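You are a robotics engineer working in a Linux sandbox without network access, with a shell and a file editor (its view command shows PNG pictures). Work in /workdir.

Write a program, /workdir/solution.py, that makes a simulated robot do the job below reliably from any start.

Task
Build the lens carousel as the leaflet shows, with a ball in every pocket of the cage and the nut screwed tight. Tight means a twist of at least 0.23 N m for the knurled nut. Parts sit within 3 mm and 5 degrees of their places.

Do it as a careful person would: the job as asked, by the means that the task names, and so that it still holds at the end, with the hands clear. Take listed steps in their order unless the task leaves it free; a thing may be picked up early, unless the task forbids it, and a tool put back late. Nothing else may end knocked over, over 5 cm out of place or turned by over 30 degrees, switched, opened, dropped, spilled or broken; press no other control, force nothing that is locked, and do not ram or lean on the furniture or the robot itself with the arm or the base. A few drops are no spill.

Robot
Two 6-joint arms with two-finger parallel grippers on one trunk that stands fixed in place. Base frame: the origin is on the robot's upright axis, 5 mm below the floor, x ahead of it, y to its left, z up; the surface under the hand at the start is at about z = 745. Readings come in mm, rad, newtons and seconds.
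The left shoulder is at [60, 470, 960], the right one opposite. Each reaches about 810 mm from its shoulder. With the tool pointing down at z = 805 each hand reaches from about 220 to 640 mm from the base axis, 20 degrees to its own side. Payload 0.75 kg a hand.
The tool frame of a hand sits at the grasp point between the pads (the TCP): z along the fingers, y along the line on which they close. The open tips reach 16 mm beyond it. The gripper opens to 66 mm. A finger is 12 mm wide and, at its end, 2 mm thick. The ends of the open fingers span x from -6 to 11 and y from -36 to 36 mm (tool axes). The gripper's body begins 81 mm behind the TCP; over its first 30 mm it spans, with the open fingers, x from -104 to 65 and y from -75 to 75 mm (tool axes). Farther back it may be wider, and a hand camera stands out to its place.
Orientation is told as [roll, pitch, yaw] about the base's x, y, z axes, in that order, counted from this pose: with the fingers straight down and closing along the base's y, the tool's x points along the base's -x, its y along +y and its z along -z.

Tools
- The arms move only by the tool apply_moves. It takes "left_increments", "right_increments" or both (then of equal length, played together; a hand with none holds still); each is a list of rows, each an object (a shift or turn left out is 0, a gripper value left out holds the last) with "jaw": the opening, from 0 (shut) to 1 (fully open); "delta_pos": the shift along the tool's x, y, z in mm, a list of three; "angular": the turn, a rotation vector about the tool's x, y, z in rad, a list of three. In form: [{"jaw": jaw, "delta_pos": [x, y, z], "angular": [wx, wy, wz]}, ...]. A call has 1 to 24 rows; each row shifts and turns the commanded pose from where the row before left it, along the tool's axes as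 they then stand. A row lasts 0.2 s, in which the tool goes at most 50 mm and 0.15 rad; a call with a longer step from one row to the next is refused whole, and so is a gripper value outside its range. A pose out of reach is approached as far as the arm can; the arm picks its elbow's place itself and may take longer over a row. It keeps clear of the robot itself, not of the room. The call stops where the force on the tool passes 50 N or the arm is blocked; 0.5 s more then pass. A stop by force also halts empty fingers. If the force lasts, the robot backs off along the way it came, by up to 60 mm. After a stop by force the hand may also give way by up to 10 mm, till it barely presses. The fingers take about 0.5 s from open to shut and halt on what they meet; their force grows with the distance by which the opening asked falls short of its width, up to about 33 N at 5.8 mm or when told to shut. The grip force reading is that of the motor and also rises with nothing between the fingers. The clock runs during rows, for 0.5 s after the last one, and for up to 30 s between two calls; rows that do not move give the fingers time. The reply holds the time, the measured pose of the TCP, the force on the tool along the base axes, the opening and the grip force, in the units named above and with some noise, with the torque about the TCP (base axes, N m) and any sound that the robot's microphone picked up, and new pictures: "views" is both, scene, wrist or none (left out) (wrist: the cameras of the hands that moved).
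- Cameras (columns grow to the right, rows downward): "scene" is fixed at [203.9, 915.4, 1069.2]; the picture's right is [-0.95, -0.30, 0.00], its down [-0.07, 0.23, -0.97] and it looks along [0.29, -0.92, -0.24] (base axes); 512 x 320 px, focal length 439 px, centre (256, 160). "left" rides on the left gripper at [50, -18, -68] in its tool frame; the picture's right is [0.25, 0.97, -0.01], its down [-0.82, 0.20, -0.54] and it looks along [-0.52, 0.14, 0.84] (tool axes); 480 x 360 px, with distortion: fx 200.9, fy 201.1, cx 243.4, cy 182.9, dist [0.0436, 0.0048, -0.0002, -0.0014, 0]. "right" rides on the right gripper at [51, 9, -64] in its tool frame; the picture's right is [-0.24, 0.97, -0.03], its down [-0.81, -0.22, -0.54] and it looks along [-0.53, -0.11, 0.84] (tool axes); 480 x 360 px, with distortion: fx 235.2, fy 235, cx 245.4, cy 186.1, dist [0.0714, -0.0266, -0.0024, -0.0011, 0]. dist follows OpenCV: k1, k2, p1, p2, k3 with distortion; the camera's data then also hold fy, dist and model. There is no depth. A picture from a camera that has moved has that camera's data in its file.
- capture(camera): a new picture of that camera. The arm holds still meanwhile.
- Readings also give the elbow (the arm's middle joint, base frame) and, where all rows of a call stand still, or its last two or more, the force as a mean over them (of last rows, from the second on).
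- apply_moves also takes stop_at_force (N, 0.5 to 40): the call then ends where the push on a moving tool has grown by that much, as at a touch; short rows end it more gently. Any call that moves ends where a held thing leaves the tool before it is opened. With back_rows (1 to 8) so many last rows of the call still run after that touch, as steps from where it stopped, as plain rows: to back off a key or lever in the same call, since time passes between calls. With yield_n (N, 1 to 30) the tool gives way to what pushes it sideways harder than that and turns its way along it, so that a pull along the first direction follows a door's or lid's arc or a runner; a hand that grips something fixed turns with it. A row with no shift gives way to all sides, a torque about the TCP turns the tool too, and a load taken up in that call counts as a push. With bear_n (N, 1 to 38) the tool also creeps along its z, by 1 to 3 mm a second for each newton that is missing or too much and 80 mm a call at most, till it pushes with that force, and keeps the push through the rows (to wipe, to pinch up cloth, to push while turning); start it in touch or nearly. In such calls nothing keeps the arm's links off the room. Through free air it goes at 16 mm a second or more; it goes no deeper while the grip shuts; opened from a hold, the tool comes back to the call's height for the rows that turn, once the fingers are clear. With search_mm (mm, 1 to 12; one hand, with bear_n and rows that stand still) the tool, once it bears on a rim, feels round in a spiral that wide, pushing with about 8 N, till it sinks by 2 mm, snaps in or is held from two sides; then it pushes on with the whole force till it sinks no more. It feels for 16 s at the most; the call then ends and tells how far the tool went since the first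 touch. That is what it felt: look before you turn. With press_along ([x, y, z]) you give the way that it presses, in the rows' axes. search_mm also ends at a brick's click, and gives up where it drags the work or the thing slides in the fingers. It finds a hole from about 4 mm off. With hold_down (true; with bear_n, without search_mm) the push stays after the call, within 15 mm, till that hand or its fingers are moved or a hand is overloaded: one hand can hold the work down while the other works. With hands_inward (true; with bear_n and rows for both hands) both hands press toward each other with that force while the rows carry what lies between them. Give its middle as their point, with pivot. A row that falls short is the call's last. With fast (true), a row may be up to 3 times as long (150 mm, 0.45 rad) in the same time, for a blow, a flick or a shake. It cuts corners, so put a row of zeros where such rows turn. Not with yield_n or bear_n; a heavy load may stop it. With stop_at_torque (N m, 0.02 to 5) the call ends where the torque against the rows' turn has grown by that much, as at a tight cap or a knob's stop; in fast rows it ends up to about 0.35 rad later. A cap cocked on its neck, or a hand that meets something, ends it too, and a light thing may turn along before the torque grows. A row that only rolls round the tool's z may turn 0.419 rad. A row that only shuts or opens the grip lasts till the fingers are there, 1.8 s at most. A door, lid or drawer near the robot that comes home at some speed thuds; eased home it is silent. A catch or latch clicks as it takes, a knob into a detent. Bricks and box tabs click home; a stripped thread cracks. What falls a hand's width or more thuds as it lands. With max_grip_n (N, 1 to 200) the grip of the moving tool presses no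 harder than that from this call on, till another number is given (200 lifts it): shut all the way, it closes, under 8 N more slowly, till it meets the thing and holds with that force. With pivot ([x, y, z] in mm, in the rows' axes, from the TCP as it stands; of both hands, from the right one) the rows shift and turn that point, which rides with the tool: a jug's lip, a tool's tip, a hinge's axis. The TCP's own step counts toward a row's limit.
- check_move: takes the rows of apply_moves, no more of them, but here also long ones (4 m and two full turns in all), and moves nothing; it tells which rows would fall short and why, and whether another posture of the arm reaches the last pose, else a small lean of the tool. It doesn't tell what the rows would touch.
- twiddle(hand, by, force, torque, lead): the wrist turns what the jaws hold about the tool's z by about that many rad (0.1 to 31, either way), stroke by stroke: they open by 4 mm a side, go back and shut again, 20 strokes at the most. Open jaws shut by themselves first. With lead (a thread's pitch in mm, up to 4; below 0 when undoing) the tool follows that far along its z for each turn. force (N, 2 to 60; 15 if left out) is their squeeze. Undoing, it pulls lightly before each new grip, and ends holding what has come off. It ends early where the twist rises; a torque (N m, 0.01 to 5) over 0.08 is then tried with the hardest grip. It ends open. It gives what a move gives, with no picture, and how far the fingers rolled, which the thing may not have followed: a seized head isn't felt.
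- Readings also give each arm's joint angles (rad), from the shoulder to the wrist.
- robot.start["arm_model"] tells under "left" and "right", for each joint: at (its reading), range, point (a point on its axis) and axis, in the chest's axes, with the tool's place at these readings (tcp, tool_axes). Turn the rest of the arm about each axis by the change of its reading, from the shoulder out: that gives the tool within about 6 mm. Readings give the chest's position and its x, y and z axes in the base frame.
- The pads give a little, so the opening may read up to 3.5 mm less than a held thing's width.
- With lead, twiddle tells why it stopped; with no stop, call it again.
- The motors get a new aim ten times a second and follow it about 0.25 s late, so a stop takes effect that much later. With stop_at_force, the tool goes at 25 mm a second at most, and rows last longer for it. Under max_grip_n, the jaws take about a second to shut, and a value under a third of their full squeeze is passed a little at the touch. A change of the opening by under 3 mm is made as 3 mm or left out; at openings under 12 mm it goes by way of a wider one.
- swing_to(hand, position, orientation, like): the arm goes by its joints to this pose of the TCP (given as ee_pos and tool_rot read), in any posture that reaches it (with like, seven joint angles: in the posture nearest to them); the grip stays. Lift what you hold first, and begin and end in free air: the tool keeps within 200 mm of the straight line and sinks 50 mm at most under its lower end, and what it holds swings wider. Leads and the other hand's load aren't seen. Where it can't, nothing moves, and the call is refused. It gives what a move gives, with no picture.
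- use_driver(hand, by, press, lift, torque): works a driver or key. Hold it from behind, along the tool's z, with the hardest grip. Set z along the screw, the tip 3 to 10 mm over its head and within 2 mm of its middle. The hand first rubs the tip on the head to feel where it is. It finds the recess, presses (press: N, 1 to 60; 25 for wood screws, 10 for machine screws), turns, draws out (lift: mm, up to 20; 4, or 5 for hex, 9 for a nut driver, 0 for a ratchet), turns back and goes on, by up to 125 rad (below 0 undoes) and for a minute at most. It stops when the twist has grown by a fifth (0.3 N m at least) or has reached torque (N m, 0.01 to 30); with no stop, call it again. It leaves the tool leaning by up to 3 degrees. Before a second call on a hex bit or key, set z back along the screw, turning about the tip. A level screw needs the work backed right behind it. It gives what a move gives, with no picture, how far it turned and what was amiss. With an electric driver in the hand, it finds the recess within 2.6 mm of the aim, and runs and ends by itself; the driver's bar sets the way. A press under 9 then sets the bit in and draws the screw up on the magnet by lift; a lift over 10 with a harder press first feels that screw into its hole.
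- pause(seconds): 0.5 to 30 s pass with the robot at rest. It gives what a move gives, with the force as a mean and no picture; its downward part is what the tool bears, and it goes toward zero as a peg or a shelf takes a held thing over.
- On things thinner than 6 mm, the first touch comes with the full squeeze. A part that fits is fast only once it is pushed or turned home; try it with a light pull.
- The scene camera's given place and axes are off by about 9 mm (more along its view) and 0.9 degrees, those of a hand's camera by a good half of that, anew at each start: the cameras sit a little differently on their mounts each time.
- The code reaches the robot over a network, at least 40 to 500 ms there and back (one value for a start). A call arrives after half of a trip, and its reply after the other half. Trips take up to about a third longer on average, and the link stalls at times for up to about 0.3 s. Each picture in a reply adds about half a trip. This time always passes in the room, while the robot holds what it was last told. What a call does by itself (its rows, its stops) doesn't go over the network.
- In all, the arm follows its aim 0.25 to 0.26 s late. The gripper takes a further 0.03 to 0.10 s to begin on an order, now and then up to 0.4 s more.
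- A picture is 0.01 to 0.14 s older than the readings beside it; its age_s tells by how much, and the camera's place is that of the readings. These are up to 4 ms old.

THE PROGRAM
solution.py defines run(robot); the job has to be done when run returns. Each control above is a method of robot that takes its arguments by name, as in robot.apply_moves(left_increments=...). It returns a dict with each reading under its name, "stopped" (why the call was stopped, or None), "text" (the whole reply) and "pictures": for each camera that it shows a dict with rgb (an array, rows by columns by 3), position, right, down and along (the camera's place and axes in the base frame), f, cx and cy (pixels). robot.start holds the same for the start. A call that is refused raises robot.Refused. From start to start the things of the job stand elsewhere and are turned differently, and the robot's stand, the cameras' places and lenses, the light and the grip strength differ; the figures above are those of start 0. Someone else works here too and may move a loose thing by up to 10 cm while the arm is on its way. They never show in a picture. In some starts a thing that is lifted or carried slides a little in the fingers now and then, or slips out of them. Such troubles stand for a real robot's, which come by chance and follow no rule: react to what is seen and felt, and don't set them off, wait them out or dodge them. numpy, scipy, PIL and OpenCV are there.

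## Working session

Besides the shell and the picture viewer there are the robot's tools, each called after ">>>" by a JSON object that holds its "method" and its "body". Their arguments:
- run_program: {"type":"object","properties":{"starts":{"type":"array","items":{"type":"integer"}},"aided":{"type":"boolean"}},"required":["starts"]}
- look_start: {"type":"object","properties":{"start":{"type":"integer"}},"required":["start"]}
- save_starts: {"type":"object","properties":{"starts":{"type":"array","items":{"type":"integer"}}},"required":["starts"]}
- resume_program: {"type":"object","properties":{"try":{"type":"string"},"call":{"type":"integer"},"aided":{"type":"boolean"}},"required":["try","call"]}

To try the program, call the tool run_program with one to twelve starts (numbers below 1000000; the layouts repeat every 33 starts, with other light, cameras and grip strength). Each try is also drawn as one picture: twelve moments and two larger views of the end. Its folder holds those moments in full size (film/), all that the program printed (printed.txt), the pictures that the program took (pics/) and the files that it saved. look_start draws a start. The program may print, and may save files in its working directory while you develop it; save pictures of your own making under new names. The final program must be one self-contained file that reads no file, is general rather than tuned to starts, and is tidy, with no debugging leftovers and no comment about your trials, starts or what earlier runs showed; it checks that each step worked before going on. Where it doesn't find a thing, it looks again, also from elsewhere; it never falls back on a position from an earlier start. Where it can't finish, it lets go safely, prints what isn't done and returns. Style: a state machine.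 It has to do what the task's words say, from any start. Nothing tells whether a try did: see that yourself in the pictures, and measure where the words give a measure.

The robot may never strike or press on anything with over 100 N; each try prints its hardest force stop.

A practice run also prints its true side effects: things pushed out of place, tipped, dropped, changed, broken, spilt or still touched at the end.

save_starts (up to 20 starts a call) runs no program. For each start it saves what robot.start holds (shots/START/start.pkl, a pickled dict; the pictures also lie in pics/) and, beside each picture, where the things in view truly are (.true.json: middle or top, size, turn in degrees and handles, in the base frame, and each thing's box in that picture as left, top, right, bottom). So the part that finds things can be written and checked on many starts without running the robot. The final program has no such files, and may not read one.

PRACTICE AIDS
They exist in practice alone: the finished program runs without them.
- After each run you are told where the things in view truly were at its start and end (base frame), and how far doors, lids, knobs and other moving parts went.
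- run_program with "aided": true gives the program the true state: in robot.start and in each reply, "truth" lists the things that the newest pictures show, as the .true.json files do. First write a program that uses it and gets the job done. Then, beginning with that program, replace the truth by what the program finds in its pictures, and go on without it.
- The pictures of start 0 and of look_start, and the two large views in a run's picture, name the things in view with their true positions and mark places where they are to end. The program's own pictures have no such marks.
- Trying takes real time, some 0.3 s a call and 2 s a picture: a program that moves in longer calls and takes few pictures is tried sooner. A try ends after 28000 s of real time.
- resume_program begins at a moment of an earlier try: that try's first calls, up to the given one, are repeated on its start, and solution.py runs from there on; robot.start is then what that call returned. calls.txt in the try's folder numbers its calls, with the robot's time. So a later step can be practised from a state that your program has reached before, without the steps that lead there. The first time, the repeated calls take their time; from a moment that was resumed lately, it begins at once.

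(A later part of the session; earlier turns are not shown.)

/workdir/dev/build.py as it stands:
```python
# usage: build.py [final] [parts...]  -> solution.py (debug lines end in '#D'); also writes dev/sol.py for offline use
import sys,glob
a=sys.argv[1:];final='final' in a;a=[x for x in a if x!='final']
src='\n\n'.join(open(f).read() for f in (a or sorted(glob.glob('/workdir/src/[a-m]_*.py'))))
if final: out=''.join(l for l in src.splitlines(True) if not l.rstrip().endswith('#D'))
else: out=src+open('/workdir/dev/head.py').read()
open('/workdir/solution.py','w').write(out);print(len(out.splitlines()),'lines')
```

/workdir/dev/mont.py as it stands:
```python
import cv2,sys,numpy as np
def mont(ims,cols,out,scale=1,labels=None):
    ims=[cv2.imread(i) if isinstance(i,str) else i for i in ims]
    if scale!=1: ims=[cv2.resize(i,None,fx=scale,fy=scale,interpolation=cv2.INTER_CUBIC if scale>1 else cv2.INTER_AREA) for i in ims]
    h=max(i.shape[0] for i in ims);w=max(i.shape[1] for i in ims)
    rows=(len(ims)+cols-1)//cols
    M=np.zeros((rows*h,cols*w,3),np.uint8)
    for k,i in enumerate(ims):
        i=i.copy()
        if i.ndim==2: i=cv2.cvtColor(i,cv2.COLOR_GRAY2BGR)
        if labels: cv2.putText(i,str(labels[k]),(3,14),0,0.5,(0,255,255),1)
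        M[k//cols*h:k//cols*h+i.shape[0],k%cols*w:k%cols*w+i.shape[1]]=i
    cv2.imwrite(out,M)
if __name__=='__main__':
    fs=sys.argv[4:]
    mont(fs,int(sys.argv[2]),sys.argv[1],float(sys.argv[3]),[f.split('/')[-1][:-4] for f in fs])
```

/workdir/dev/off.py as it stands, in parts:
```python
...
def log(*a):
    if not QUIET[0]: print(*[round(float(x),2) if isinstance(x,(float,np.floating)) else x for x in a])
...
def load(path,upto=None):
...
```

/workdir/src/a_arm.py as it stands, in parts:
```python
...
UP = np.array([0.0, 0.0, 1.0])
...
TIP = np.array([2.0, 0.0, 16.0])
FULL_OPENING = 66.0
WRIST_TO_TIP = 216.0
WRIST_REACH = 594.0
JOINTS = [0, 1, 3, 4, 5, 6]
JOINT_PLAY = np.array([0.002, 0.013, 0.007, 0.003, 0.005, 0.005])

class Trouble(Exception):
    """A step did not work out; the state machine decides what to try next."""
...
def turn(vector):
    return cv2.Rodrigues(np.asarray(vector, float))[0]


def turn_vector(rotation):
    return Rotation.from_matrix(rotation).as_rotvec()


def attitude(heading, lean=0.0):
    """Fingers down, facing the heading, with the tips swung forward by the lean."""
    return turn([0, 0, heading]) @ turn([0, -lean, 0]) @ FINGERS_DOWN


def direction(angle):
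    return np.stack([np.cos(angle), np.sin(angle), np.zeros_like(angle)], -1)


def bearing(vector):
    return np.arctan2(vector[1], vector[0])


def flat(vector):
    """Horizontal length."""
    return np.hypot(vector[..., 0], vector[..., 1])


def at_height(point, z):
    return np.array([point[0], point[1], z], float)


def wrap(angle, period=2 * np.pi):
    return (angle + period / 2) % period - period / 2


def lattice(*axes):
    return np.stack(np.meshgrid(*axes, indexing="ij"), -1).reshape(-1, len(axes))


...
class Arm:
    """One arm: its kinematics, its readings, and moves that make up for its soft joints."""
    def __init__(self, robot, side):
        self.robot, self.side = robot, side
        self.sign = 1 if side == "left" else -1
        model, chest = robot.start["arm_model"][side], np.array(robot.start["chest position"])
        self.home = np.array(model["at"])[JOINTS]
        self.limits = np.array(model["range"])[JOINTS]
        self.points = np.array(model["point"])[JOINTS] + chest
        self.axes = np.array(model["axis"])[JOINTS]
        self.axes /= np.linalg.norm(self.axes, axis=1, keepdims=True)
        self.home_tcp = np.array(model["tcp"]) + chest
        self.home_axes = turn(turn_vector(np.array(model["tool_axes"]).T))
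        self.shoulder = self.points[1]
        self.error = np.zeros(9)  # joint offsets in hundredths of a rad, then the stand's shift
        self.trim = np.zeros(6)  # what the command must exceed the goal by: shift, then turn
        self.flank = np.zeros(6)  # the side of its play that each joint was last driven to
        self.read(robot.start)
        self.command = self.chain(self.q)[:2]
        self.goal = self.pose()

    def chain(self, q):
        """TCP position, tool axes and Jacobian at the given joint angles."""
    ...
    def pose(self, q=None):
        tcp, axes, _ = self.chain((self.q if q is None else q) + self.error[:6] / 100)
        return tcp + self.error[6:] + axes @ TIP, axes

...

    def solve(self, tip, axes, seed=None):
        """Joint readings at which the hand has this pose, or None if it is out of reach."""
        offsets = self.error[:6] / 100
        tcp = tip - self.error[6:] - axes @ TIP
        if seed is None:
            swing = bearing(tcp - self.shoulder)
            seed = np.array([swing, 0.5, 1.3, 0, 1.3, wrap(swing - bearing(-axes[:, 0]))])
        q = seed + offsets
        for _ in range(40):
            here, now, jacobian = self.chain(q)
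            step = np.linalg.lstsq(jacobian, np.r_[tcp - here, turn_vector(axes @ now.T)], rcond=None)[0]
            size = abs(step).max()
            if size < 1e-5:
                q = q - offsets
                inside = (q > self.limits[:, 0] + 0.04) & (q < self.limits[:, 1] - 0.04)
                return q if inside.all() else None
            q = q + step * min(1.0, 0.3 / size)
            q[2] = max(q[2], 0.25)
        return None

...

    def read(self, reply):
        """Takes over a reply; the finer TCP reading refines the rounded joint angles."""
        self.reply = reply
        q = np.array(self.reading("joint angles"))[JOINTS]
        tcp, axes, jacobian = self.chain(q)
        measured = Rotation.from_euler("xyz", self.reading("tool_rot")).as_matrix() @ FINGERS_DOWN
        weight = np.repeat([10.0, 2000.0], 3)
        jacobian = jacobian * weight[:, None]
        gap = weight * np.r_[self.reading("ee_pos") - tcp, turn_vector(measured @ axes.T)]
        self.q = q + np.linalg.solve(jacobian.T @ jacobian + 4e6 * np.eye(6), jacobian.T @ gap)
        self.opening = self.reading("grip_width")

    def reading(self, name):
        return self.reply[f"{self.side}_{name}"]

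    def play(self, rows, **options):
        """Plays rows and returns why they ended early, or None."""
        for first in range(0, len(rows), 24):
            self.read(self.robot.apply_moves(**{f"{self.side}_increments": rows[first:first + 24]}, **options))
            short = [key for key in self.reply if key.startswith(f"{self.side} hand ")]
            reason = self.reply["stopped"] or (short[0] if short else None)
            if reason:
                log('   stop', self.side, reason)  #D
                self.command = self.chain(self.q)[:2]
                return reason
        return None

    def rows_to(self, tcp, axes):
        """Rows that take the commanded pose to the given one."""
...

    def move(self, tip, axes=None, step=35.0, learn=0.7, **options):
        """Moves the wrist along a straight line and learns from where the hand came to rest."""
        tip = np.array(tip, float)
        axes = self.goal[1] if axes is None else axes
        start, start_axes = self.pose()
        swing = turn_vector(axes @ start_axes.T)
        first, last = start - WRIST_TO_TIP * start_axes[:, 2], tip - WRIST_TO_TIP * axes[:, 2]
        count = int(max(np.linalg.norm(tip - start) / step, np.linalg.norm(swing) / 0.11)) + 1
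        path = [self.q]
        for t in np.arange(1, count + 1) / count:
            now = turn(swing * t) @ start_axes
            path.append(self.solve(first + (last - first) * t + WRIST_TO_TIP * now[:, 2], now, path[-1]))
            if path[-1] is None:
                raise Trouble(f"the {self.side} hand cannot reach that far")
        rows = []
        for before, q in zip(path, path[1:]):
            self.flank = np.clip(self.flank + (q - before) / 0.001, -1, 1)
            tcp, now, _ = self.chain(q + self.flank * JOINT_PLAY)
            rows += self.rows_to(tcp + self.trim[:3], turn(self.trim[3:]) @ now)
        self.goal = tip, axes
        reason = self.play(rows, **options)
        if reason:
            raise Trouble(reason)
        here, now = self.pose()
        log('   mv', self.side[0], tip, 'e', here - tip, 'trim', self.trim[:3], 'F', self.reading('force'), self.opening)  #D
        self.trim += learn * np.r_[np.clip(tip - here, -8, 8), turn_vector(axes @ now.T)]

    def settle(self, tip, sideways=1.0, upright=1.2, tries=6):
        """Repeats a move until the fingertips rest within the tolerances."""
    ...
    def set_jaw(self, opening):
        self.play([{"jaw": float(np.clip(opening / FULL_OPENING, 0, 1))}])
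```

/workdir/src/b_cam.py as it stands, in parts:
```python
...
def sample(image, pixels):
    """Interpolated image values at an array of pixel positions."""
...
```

```bash
cd /workdir && grep -v "  mv" runs/017_start35/log.txt
```

```text
K free [ 479.17 -409.56  768.55] F [0.7 0.4 2.1] lag [-0.09  0.72 -0.09 -2.51 -0.02  1.54] tau [-0.13  0.91  0.66 -0.05  0.04 -0.  ]
K [0, 0, 0] [ 480.88 -407.99  737.42] F [-0.3  0.4  1.9] lag [-0.01  0.58 -0.02 -1.22 -0.02  0.2 ] tau [-0.2   0.65  0.18 -0.02 -0.16  0.01]
K [0, 0, -3] [ 476.79 -407.47  730.74] F [ 2.2 -0.8  3.3] lag [-0.03  0.68  0.56 -1.94  0.07  1.61] tau [0.45 1.76 1.45 0.14 0.33 0.02]
K [0, 0, -8] [ 476.84 -407.57  730.41] F [-0.4 -0.9 20.4] lag [ 0.02  3.32  1.73 -2.02  0.32  1.66] tau [ 0.35  8.64  3.97  0.1  -0.02  0.  ]
K [0, 0, -15] [ 477.17 -407.81  729.91] F [ 4.2 -1.1 36.7] lag [ 0.17  6.9   3.59 -2.26  0.46  2.03] tau [ 0.69 16.45  9.06  0.2   0.78  0.03]
   extra {'stops so far': '1, the hardest at 50 N'}
   stop right stopped in row 2 (right hand): the force on the tool passed its limit at 50 N (the readings are from after the stop); the commanded pose is now the measured one
K [0, 0, -20] [ 476.93 -407.08  730.84] F [-3.1 -0.1  5.5] lag [0. 0. 0. 0. 0. 0.] tau [-0.14  1.62 -0.26 -0.08 -0.68 -0.01]
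   extra {'stops so far': '2, the hardest at 63 N'}
   stop right stopped in row 1 (right hand): the force on the tool passed its limit at 63 N (the readings are from after the stop); the commanded pose is now the measured one
   extra {'stops so far': '2, the hardest at 63 N'}
K [4, 0, -20] [ 476.83 -406.93  730.91] F [0.  0.1 4.2] lag [-0.02  0.02  0.   -0.01 -0.01 -0.01] tau [-0.05  1.84  0.91  0.    0.06  0.01]
   extra {'stops so far': '2, the hardest at 63 N'}
   extra {'stops so far': '2, the hardest at 63 N'}
K [-4, 0, -20] [ 469.93 -409.66  730.24] F [31.7  5.1 31. ] lag [ 0.2  10.94  6.3  -0.12  5.88 -0.67] tau [-0.1  20.53 20.31 -0.25  6.93 -0.08]
   extra {'stops so far': '3, the hardest at 71 N'}
   stop right stopped in row 1 (right hand): the force on the tool passed its limit at 71 N (the readings are from after the stop); the commanded pose is now the measured one
   extra {'stops so far': '3, the hardest at 71 N'}
K [0, 4, -20] [ 469.74 -409.51  730.76] F [-3.1  0.6  7.5] lag [-0.01 -0.    0.    0.03 -0.   -0.02] tau [-0.4   2.49  0.2  -0.17 -0.64 -0.03]
   extra {'stops so far': '4, the hardest at 71 N'}
   stop right stopped in row 2 (right hand): the force on the tool passed its limit at 50 N (the readings are from after the stop); the commanded pose is now the measured one
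   extra {'stops so far': '4, the hardest at 71 N'}
K [0, -4, -20] [ 469.9  -409.11  730.79] F [-3.9 -1.1  6.3] lag [0. 0. 0. 0. 0. 0.] tau [ 0.16  1.8  -0.44  0.09 -0.81  0.05]
   extra {'stops so far': '4, the hardest at 71 N'}
   extra {'stops so far': '4, the hardest at 71 N'}
K [0, 0, -8] [ 470.08 -409.45  730.31] F [-6.3 -0.3 24.8] lag [-0.36  3.74  0.74 -0.31 -1.32  0.6 ] tau [-0.35  8.87  2.03 -0.01 -1.54  0.09]
   extra {'stops so far': '4, the hardest at 71 N'}
   extra {'stops so far': '4, the hardest at 71 N'}
K [0, 0, 0] [ 469.9  -409.36  730.75] F [-10.3  -0.2   6.5] lag [-0.25 -0.45 -1.24 -0.68 -1.6   0.73] tau [-0.54  0.43 -3.16 -0.18 -2.19 -0.  ]
   extra {'stops so far': '4, the hardest at 71 N'}
real 19.02 cpu 0.49
```

```bash
cd /workdir
sed -n '/^def run/,/^_run\|^import pickle/p' runs/010_start4/solution.py | head -70; cat dev/v0.py 2>/dev/null | grep -n -i "race" | head
```

```text
def run(robot):
    a=Arm(robot,'right');a.err=np.r_[np.array([1.7,0,-.5,-5,-1.3,2.2])/100,-3.6,2,-.3]
    l=Arm(robot,'left');l.err=np.r_[np.array([.6,.2,-.5,-.7,-2.7,-.7])/100,-4.1,2.3,0]
    s=167/170;Z=741;B=np.array([428,-30,Z]);V=lambda z:np.array([0,0,z])
    def settle(a,p,tol=1.2):
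        for i in range(5):
            a.move(p,quiet=True,learn=.5 if i==0 else .3)
            e=a.pose()[0]-p
            if np.hypot(*e[:2])<tol and abs(e[2])<1.2:break
        log('settle',i,e)
    def pick(a,n,p,R,w):
        log('==',n,a.last['time']);p=np.array(p,float);a.move([*p[:2],860],R,jaw=min(1,(w+16)/66),quiet=True);a.move(p+V(25),quiet=True);a.snap();settle(a,p);a.grip(0,2);a.move([*p[:2],860],step=15,quiet=True);a.snap();log(a.truth(n)[:1],a.pose()[0])
    def search(a,n,r=4):
        p=a.pose()[0];t=a.last['time'];o=a.call('apply_moves',**{a.side+'_increments':[{}]*2},bear_n=3,search_mm=r);log('search',a.pose()[0]-p,a.force,a.truth(n),o['time']-t);a.aim=a.chain(a.q)[:2]
    def leave(a,n,w):
        a.snap();a.grip((w+10)/66);p=a.pose()[0];a.move([*p[:2],860],step=15,quiet=True);a.snap();log('done',a.truth(n)[:1],a.truth('base'))
    try:
        R=att(.87)
        a.move(B+V(130),R,quiet=True);settle(a,B+V((83.5+22)*s+4));search(a,'bush');leave(a,'bush',16)
        pick(a,'cage',[422,-400,Z+(9+6)*s],att(.3),28);a.move(B+V(120),R,quiet=True);settle(a,B+V((83.5+6)*s+6));search(a,'cage');leave(a,'cage',28)
        a.move([330,-350,930],att(.3),quiet=True)
        for i,p in enumerate([[398,155,758],[562,79,758],[360,240,758],[591,200,758],[342,135,758],[428,121,763],[374,314,762],[431,222,758],[364,205,758]]):
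            pick(l,'steel',np.array(p)-V(4.5),att(np.arctan2(p[1]-470,p[0]-60),.35),16)
            l.move(B+[-50,60,120],att(-.93,.35),quiet=True);l.snap();c=l.truth('cage')[0];t=np.radians(c[2]+40*(i*4));P=np.r_[c[0][:2],c[3][0]]+44.2*np.array([np.cos(t),np.sin(t),0]);log('cage',c)
            l.move([*P[:2],850],quiet=True);l.move(P+V(25),quiet=True);l.snap();settle(l,P+V(6.5));l.snap();l.grip(22/66);l.move([*P[:2],850],quiet=True);l.snap();log([b for b in l.truth('steel') if np.hypot(*(b[0]-P)[:2])<25],P)
        l.move([330,350,930],att(-.3),quiet=True)
        pick(a,'disc',[317,-166,Z+(9+4)*s],att(.87),28);a.move(B+V(120),R,quiet=True);settle(a,B+V((83.5+4)*s+6));search(a,'disc');leave(a,'disc',28)
        a.move([330,-350,930],att(.3),quiet=True)
        pick(l,'platter',[549,339,Z+(9+14)*s],att(-.26,.2),45);l.move(B+V(130),att(-.93,.2));settle(l,B+V((83.5+14)*s+6));search(l,'platter');leave(l,'platter',45)
        l.move([330,350,930],att(-.3),quiet=True)
        pick(a,'washer',[269,-334,Z+13],att(.6),28);a.move(B+V(120),R,quiet=True);settle(a,B+V(83.5*s+3));a.snap();search(a,'washer');leave(a,'washer',28)
        pick(a,'nut',[357,-281,Z+12],att(.6),32);a.move(B+V(120),R,quiet=True);settle(a,B+V(83.5*s+8));a.snap();search(a,'nut');a.snap()
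        for i in range(3):
            o=a.call('twiddle',hand='right',by=25,force=15,torque=.3,lead=1.5);log(o['text'][:1500],a.pose()[0],a.truth('nut'),a.truth('base'));a.snap()
    finally: pickle.dump(CALLS,open('log.pkl','wb'))
```

```bash
cd /workdir && cat > src/x_k.py <<'E'
def run(robot):
    R, L = Arm(robot, 'right'), Arm(robot, 'left')
    R.move([300, -400, 980], attitude(.3))
    for h,j in ((.3,66),(.3-1.57,66),(.3-1.57,22)):
        L.move([330, 520, 900], attitude(h)); L.set_jaw(j); L.settle(np.array([330,520,900.])); robot.capture(camera='scene')
E
python dev/build.py src/a_arm.py src/x_k.py
```

```text
257 lines
```

>>> {"method": "run_program", "body": {"starts": [4], "aided": true}}

```text
start 4: the program ran to its end; ended at 20 s after 17 calls; force stops 0; side effects: none; picture: runs/018_start4/film.png
truly, at the start (base frame, mm): spindle base middle [428.0, -30.0, 782.0], turned -87.0 degrees; grooved race middle [438.0, -224.0, 760.0], turned 79.0 degrees; bronze bush middle [307.0, -267.0, 771.0], turned 121.0 degrees; ball cage middle [422.0, -400.0, 756.0], turned 171.0 degrees; steel ball middle [398.0, 155.0, 758.0], turned 91.0 degrees; steel ball middle [562.0, 79.0, 758.0], turned -178.0 degrees; steel ball middle [360.0, 240.0, 758.0], turned 33.0 degrees; steel ball middle [591.0, 200.0, 758.0], turned 92.0 degrees; steel ball middle [342.0, 135.0, 758.0], turned -36.0 degrees; steel ball middle [428.0, 121.0, 763.0], turned -21.0 degrees; steel ball middle [374.0, 314.0, 762.0], turned -175.0 degrees; steel ball middle [431.0, 222.0, 758.0], turned -41.0 degrees; steel ball middle [364.0, 205.0, 758.0], turned 61.0 degrees; thrust disc middle [317.0, -166.0, 755.0], turned 32.0 degrees; acacia platter middle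 [549.0, 339.0, 762.0], turned 133.0 degrees; knurled nut middle [357.0, -281.0, 758.0], turned 37.0 degrees
truly, at the end (base frame, mm): spindle base middle [428.0, -30.0, 782.0], turned -87.0 degrees; grooved race middle [438.0, -224.0, 760.0], turned 79.0 degrees; bronze bush middle [307.0, -267.0, 771.0], turned 121.0 degrees; ball cage middle [422.0, -400.0, 756.0], turned 171.0 degrees; steel ball middle [398.0, 155.0, 758.0], turned 91.0 degrees; steel ball middle [562.0, 79.0, 758.0], turned -178.0 degrees; steel ball middle [360.0, 240.0, 758.0], turned 33.0 degrees; steel ball middle [591.0, 200.0, 758.0], turned 92.0 degrees; steel ball middle [342.0, 135.0, 758.0], turned -36.0 degrees; steel ball middle [428.0, 121.0, 763.0], turned -21.0 degrees; steel ball middle [374.0, 314.0, 762.0], turned -175.0 degrees; steel ball middle [431.0, 222.0, 758.0], turned -41.0 degrees; steel ball middle [364.0, 205.0, 758.0], turned 61.0 degrees; thrust disc middle [317.0, -166.0, 755.0], turned 32.0 degrees; acacia platter middle [549.0, 339.0, 762.0], turned 133.0 degrees; brass washer middle [269.0, -334.0, 758.0], turned -102.0 degrees
```

```bash
cd /workdir && cat > tmp/g.py <<'E'
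exec(open('/workdir/dev/off.py').read())
L=pickle.load(open('runs/018_start4/log.pkl','rb'));a=Arm(types.SimpleNamespace(start=L[0][2]),'left');a.error=np.array([.6,.2,-.5,-.7,-2.7,-.7,-4.1,2.3,0]);ims=[]
for n,k,o in L[1:]:
    if 'left_ee_pos' in o: a.read(o)
    if n=='capture':
        p=o['pictures']['scene'];A=np.array([p[k] for k in('right','down','along')]).T;tip,ax=a.pose()
        u=ax[:,0 if not ims else 1];g=lattice(np.arange(-20,200,.5)[::-1],np.arange(-120,120,.5));P=tip-g[:,:1]*ax[:,2]+g[:,1:]*u;c=(P-p['position'])@A
        im=sample(p['rgb'],(c[:,:2]/c[:,2:]*p['f']+[p['cx'],p['cy']]).reshape(440,480,2));im=(255*(im/255.)**.5).astype(np.uint8)[:,:,::-1].copy()
        im[::40,::2]=(0,255,255);im[::2,::40]=(0,255,255);im[400]=(0,0,255);im[:,240]=(0,0,255);ims.append(im)
mont(ims,3,'tmp/m.png')
E
python tmp/g.py
```

```text
(no output)
```

View /workdir/tmp/m.png

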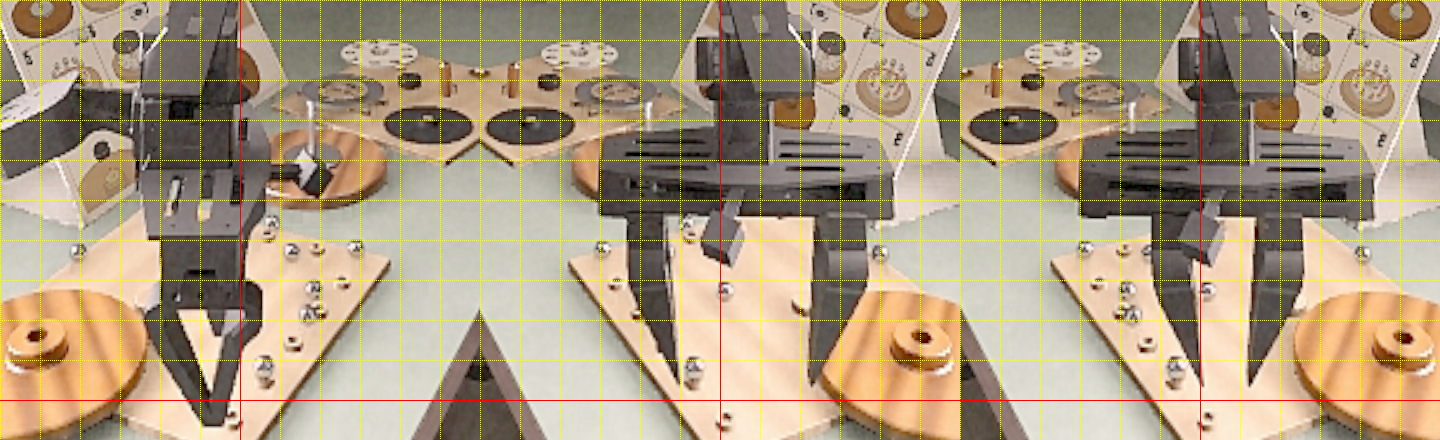

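```bash
cd /workdir
sed -n '/^def run/,/^_run\|^import pickle/p' runs/013_start4/solution.py | tail -22 | cut -c1-330; tail -22 runs/013_start4/log.txt | cut -c1-220; ls runs/010_start4/pics | wc -l;  ls runs/011_start4/pics | wc -l
```

```text
    def settle(a,p,tol=1.2):
        for i in range(4):
            e=a.pose()[0]-p
            if np.hypot(*e[:2])<tol and abs(e[2])<1.5:break
            R=a.pose()[1];a.move(p,att(np.arctan2(-R[1,0],-R[0,0])),quiet=True,learn=.5)
        log('settle',i,e)
    def roll(d,step=.41,**k):
        n=int(abs(d)/step)+1;o=a.call('apply_moves',right_increments=[{'angular':[0,0,d/n]}]*n,**k)
        a.aim=a.chain(a.q)[:2] if o['stopped'] else (a.aim[0],a.aim[1]@turn([0,0,d]))
        log('roll',round(d,2),'q6',round(a.q[5],3),a.pose()[0],'T',o['right_ft_torque'],a.force,a.truth('nut'),a.truth('base')[0][:3],o['time']);return o['stopped']
    try:
        z=818.;log(a.pose()[0],a.width,a.truth('washer'),a.truth('platter'));a.grip(48/66);R=att(.87)
        a.move(B+V(130),R,learn=1);a.move(B+V(130))
        for d in(1.4,1.4,-1.4,-1.4,-1.4,-1.4,2.8): roll(d);log(a.q*1000)
        p=np.array([357,-281,Z+12.]);a.move([*p[:2],860],att(.6));a.move(p+V(25));settle(a,p);a.grip(0,2);a.move([*p[:2],860]);a.move(B+V(120),R);settle(a,B+V(83.5*s+8))
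        o=a.call('apply_moves',right_increments=[{}]*2,bear_n=3,search_mm=3);a.aim=a.chain(a.q)[:2];log('search',a.pose()[0],a.truth('nut'))
        for i in range(12):
            a.grip(42/66);roll(-2.9-a.q[5]);settle(a,np.r_[B[:2],z+1]);a.grip(0);st=roll(5.8,stop_at_torque=.15);B[:2]=a.truth('base')[0][0][:2];z=max(808,a.truth('nut')[0][3][0])
            if st: break
        for i in range(10): roll(.02)
        a.snap()
    finally: pickle.dump(CALLS,open('log.pkl','wb'))
roll 5.8 q6 2.89 [417.65 -36.36 811.42] T [0.24, -0.15, 0.04] [-1.8 -2.   0. ] [([418.0, -36.0, 819.0], 0, -153.0, [811.0, 827.0])] ([418.0, -36.0, 782.0], 0, -125.0) 448.3
grip 0.6363636363636364 42.0 0.0 [417.44 -36.2  811.42]
roll -5.8 q6 -2.894 [417.36 -36.6  811.2 ] T [-0.03, 0.09, 0.0] [2.  2.9 0.2] [([418.0, -36.0, 819.0], 0, -153.0, [811.0, 827.0])] ([418.0, -36.0, 782.0], 0, -125.0) 453.1
settle 0 [-0.64 -0.6  -0.8 ]
grip 0 29.7 32.6 [417.23 -36.5  810.94]
roll 5.8 q6 2.892 [416.79 -36.58 810.17] T [0.03, -0.27, 0.0] [-2.2 -3.3  0.2] [([417.0, -36.0, 818.0], 0, -124.0, [810.0, 826.0])] ([417.0, -36.0, 782.0], 0, -126.0) 458.0
grip 0.6363636363636364 41.8 0.0 [416.86 -37.08 810.34]
roll -5.79 q6 -2.889 [417.97 -35.82 813.65] T [-0.08, 0.03, 0.03] [1.3 1.3 0. ] [([417.0, -36.0, 818.0], 0, -124.0, [810.0, 826.0])] ([417.0, -36.0, 782.0], 0, -126.0) 462.8
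settle 3 [-0.16 -0.52  0.39]
grip 0 30.4 33.1 [417.83 -35.22 813.74]
   extra {'stopped': 'stopped in row 15 (right hand): the torque grew by the amount asked; the commanded pose is now the measured one', 'stopped in row 15 (right hand)': 'the torque grew by the amount asked; the commande
roll 5.8 q6 2.539 [415.75 -35.89 812.79] T [0.08, -0.03, -0.11] [-1.5 -1.8 -0.4] [([416.0, -37.0, 817.0], 0, -74.0, [809.0, 825.0])] ([416.0, -37.0, 782.0], 0, -176.0) 471.2
roll 0.02 q6 2.538 [415.76 -35.76 812.82] T [0.01, -0.13, -0.04] [-1.6 -1.1  0.9] [([416.0, -37.0, 817.0], 0, -74.0, [809.0, 825.0])] ([416.0, -37.0, 782.0], 0, -176.0) 472.1
roll 0.02 q6 2.539 [415.66 -35.93 812.85] T [-0.04, -0.07, 0.09] [ 0.4  1.3 -0.2] [([416.0, -37.0, 817.0], 0, -74.0, [809.0, 825.0])] ([416.0, -37.0, 782.0], 0, -176.0) 473.0
roll 0.02 q6 2.559 [415.65 -36.02 812.82] T [0.19, -0.11, 0.13] [-1.2 -1.7  0.5] [([416.0, -37.0, 817.0], 0, -76.0, [809.0, 825.0])] ([416.0, -37.0, 782.0], 0, -176.0) 473.9
roll 0.02 q6 2.576 [415.72 -35.95 812.86] T [-0.05, -0.06, 0.15] [-0.3 -0.2 -0.3] [([416.0, -37.0, 817.0], 0, -77.0, [809.0, 825.0])] ([416.0, -37.0, 782.0], 0, -176.0) 474.9
roll 0.02 q6 2.596 [415.72 -36.02 812.84] T [-0.03, -0.04, 0.15] [0.1 0.5 1.5] [([416.0, -37.0, 817.0], 0, -78.0, [809.0, 825.0])] ([416.0, -37.0, 782.0], 0, -176.0) 475.8
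roll 0.02 q6 2.618 [415.82 -35.81 812.83] T [-0.12, 0.02, 0.14] [2.4 2.  0. ] [([416.0, -37.0, 817.0], 0, -79.0, [809.0, 825.0])] ([416.0, -37.0, 782.0], 0, -176.0) 476.7
roll 0.02 q6 2.651 [415.84 -35.88 812.8 ] T [-0.16, -0.11, 0.11] [ 0.6  1.2 -0.4] [([416.0, -37.0, 817.0], 0, -81.0, [809.0, 825.0])] ([416.0, -37.0, 782.0], 0, -176.0) 477.6
roll 0.02 q6 2.669 [415.76 -35.9  812.77] T [-0.09, 0.0, 0.04] [2.  1.2 1.1] [([416.0, -37.0, 817.0], 0, -82.0, [809.0, 825.0])] ([416.0, -37.0, 782.0], 0, -176.0) 478.6
roll 0.02 q6 2.669 [415.76 -35.9  812.77] T [-0.09, -0.06, 0.18] [1.3 1.1 0.2] [([416.0, -37.0, 817.0], 0, -82.0, [809.0, 825.0])] ([416.0, -37.0, 782.0], 0, -176.0) 479.5
roll 0.02 q6 2.712 [415.81 -36.05 812.86] T [0.07, -0.11, 0.02] [-1.1 -2.3 -0.1] [([416.0, -37.0, 817.0], 0, -84.0, [809.0, 825.0])] ([416.0, -37.0, 782.0], 0, -176.0) 480.5
58
40
```

```bash
cd /workdir && python - <<'E'
s=open('src/a_arm.py').read()
i=s.index("    def solve(self");j=s.index("    def read(self")
s=s[:i]+'''    def wrist(self, tip, axes):
        """Where the wrist is for this pose, counted from the shoulder."""
        return tip - self.error[6:] + axes @ self.tip_to_wrist - self.shoulder

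    def arm_angles(self, wrist):
        """Swing, shoulder and elbow angles for a place of the wrist, up to constants."""
        (upper, fore), span = self.lengths, np.linalg.norm(wrist)
        lift = np.arcsin(wrist[2] / span) + np.arccos((upper ** 2 + span ** 2 - fore ** 2) / (2 * upper * span))
        bend = np.arccos((span ** 2 - upper ** 2 - fore ** 2) / (2 * upper * fore))
        return np.array([bearing(wrist) * self.axes[0, 2], lift, bend])

    def solve(self, tip, axes):
        """Joint readings at which the hand has this pose, or None if it is out of reach."""
        wrist = self.wrist(tip, axes)
        if np.linalg.norm(wrist) > self.lengths.sum() - 2:
            return None
        q = self.home.copy()
        q[:3] += wrap(self.arm_angles(wrist) - self.arm_angles(self.points[4] - self.shoulder)) * self.senses
        frame = np.array([self.axes[3], self.axes[4], np.cross(self.axes[3], self.axes[4])])
        rest = self.home_axes @ self.chain(q)[1].T @ axes @ self.home_axes.T @ turn(self.axes[4] * self.home[4])
        q[3:] = wrap(Rotation.from_matrix(frame @ rest @ frame.T).as_euler("XYX") + self.home[3:] * [1, 0, 1])
        q -= self.error[:6] / 100
        inside = (q > self.limits[:, 0] + 0.04) & (q < self.limits[:, 1] - 0.04)
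        return q if inside.all() and q[4] > 0.1 else None

    def reaches(self, tip, axes):
        """Whether the pose is well within reach and away from the wrist's singularity."""
        wrist = self.wrist(tip, axes)
        if np.linalg.norm(wrist) > WRIST_REACH or flat(wrist) < 110:
            return False
        q = self.solve(tip, axes)
        return q is not None and q[4] > 0.3 and abs(q[3]) < 2.2 and abs(q[5]) < 2.6

    def within_reach(self, tip, axes):
        """The pose, drawn toward the shoulder if it is too far out."""
        wrist = self.wrist(tip, axes)
        excess = 1 - np.sqrt(WRIST_REACH ** 2 - wrist[2] ** 2) / flat(wrist)
        return tip - max(excess, 0) * at_height(wrist, 0), axes

'''+s[j:]
s=s.replace('''        self.shoulder = self.points[1]
''','''        self.shoulder = self.points[1]
        self.lengths = np.linalg.norm(np.diff(self.points[[1, 2, 4]], axis=0), axis=1)
        self.senses = np.array([1, -1, 1])
        self.tip_to_wrist = (self.points[4] - self.home_tcp) @ self.home_axes - TIP
''')
i=s.index("    def move(self")
s=s[:i]+'''    def path(self, start, end, step):
        """Poses from start to end: the hand turns as its joints would, the wrist circles the shoulder."""
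        first, last = self.solve(*start), self.solve(*end)
        if first is None or last is None:
            raise Trouble(f"the {self.side} hand cannot reach that place")
        origin, target = (np.array([bearing(self.wrist(*pose)), flat(self.wrist(*pose)), pose[0][2]])
                          for pose in (start, end))
        count = int(max(np.linalg.norm(end[0] - start[0]) / step, abs(last - first).max() / 0.12)) + 1
        poses = []
        for t in np.arange(1, count) / count:
            axes = self.pose(first + (last - first) * t)[1]
            swing, radius, height = origin + (target - origin) * t
            poses.append((at_height(radius * direction(swing) - self.wrist(np.zeros(3), axes), height), axes))
        return poses + [end]

    def move(self, tip, axes=None, step=35.0, learn=0.7, press=0.0):
        """Goes to a pose and learns from where the hand came to rest.

        With press, the joints are sent on by as much as a purely upward force would bend them back,
        which lets a free hand sink by that many mm and a blocked one push straight down.
        """
        self.goal = tip, axes = np.array(tip, float), self.goal[1] if axes is None else axes
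        path = [self.solve(*pose) for pose in self.path(self.pose(), self.goal, step)]
        if any(q is None for q in path):
            raise Trouble(f"the {self.side} hand has no way there")
        rows = []
        for before, q in zip([self.q] + path, path):
            levers = self.chain(q)[2][2]
            give = levers / JOINT_STIFFNESS
            self.flank = np.clip(self.flank + (q - before - press * give / (levers @ give)) / 0.001, -1, 1)
            tcp, now, _ = self.chain(q - press * give / (levers @ give) + self.flank * JOINT_PLAY)
            rows += self.rows_to(tcp + self.trim[:3], turn(self.trim[3:]) @ now)
        self.play(rows)
        here, now = self.pose()
        log('   mv', self.side[0], tip, 'e', here - tip, 'trim', self.trim[:3], 'F', self.reading('force'), self.opening, *([f'press {press}'] if press else []))  #D
        self.trim += learn * np.r_[np.clip(tip - here, -8, 8), turn_vector(axes @ now.T)]

    def settle(self, tip, sideways=1.0, upright=1.2, tries=6):
        """Repeats a move until the fingertips rest within the tolerances."""
        for _ in range(tries):
            miss = self.tip - tip
            if flat(miss) < sideways and abs(miss[2]) < upright:
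                break
            self.move(tip, step=12, learn=0.35)

    def roll(self, angle):
        """Turns the last joint alone; a positive angle screws in."""
        count = int(abs(angle) / 0.41) + 1
        self.command = self.command[0], self.command[1] @ turn(angle * UP)
        self.goal = self.goal[0], self.goal[1] @ turn(angle * UP)
        self.play([{"angular": [0, 0, angle / count]}] * count)

    def set_jaw(self, opening):
        self.play([{"jaw": float(np.clip(opening / FULL_OPENING, 0, 1))}])

    def feel(self, name, count):
        """The upward part of the force or torque, as a mean over several readings."""
        values = []
        for _ in range(count):
            self.play([{}])
            values.append(self.reading(name)[2])
        return np.mean(values)
'''
s=s.replace('''        """Plays rows and returns why they ended early, or None."""
''','')
s=s.replace('''                return reason
        return None
''','''                raise Trouble(reason)
''')
s=s.replace("WRIST_TO_TIP = 216.0\n","").replace("JOINT_PLAY =","JOINT_STIFFNESS = np.array([120.0, 240.0, 240.0, 60.0, 100.0, 8.0])\nJOINT_PLAY =")
s=s.replace("        self.senses = np.array([1, -1, 1])\n","").replace(" * self.senses","").replace("self.axes[0, 2], lift, bend]","self.axes[0, 2], -lift, bend]")
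open('src/a_arm.py','w').write(s)
E
cat > tmp/t.py <<'E'
exec(open('/workdir/dev/off.py').read())
np.set_printoptions(precision=4)
rng=np.random.default_rng(0)
for s in (0,5,17):
  rb=types.SimpleNamespace(start=pickle.load(open(f'shots/{s}/start.pkl','rb')))
  for side in ('left','right'):
    a=Arm(rb,side);a.error=rng.normal(size=9)*3;E=[];t=time.time()
    for k in range(50):
        q=np.array([.5,.6,1.2,0,1.1,0])+rng.uniform(-1,1,6)*[.9,.4,.7,2,.7,2.5];r=a.solve(*a.pose(q))
        E.append(np.r_[r-q,a.pose(r)[0]-a.pose(q)[0]] if r is not None else np.ones(9))
    print(side,abs(np.array(E)).max(0),a.lengths,a.tip_to_wrist,(time.time()-t)/50)
E
OMP_NUM_THREADS=1 python tmp/t.py
```

```text
left [0.0001 0.0004 0.0006 0.0002 0.0003 0.0003 0.0416 0.049  0.0531] [305.8572 299.9737] [  -2.106     0.0989 -215.7225] 0.0005482244491577149
right [0.0004 0.0009 0.0019 0.0007 0.0005 0.001  0.1806 0.191  0.1621] [305.8658 300.064 ] [  -2.1403    0.0789 -215.733 ] 0.0005240726470947265
left [0.0003 0.0006 0.0011 0.0004 0.0004 0.0005 0.1471 0.1363 0.1534] [305.836  299.9418] [  -2.0449   -0.0486 -215.7245] 0.0005322790145874023
right [0.0005 0.001  0.0019 0.0008 0.0008 0.0009 0.2032 0.1695 0.1775] [305.8812 299.968 ] [  -2.0383   -0.0111 -215.729 ] 0.0005199813842773438
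left [0.0003 0.0005 0.0014 0.0014 0.0006 0.0015 0.1466 0.1667 0.1764] [305.8807 299.9873] [  -2.0158    0.0611 -215.732 ] 0.0005323266983032226
right [0.0003 0.0011 0.0024 0.0005 0.0008 0.0014 0.1447 0.1186 0.1397] [305.8252 300.0201] [  -2.0987    0.0488 -215.7328] 0.0005222463607788086
```

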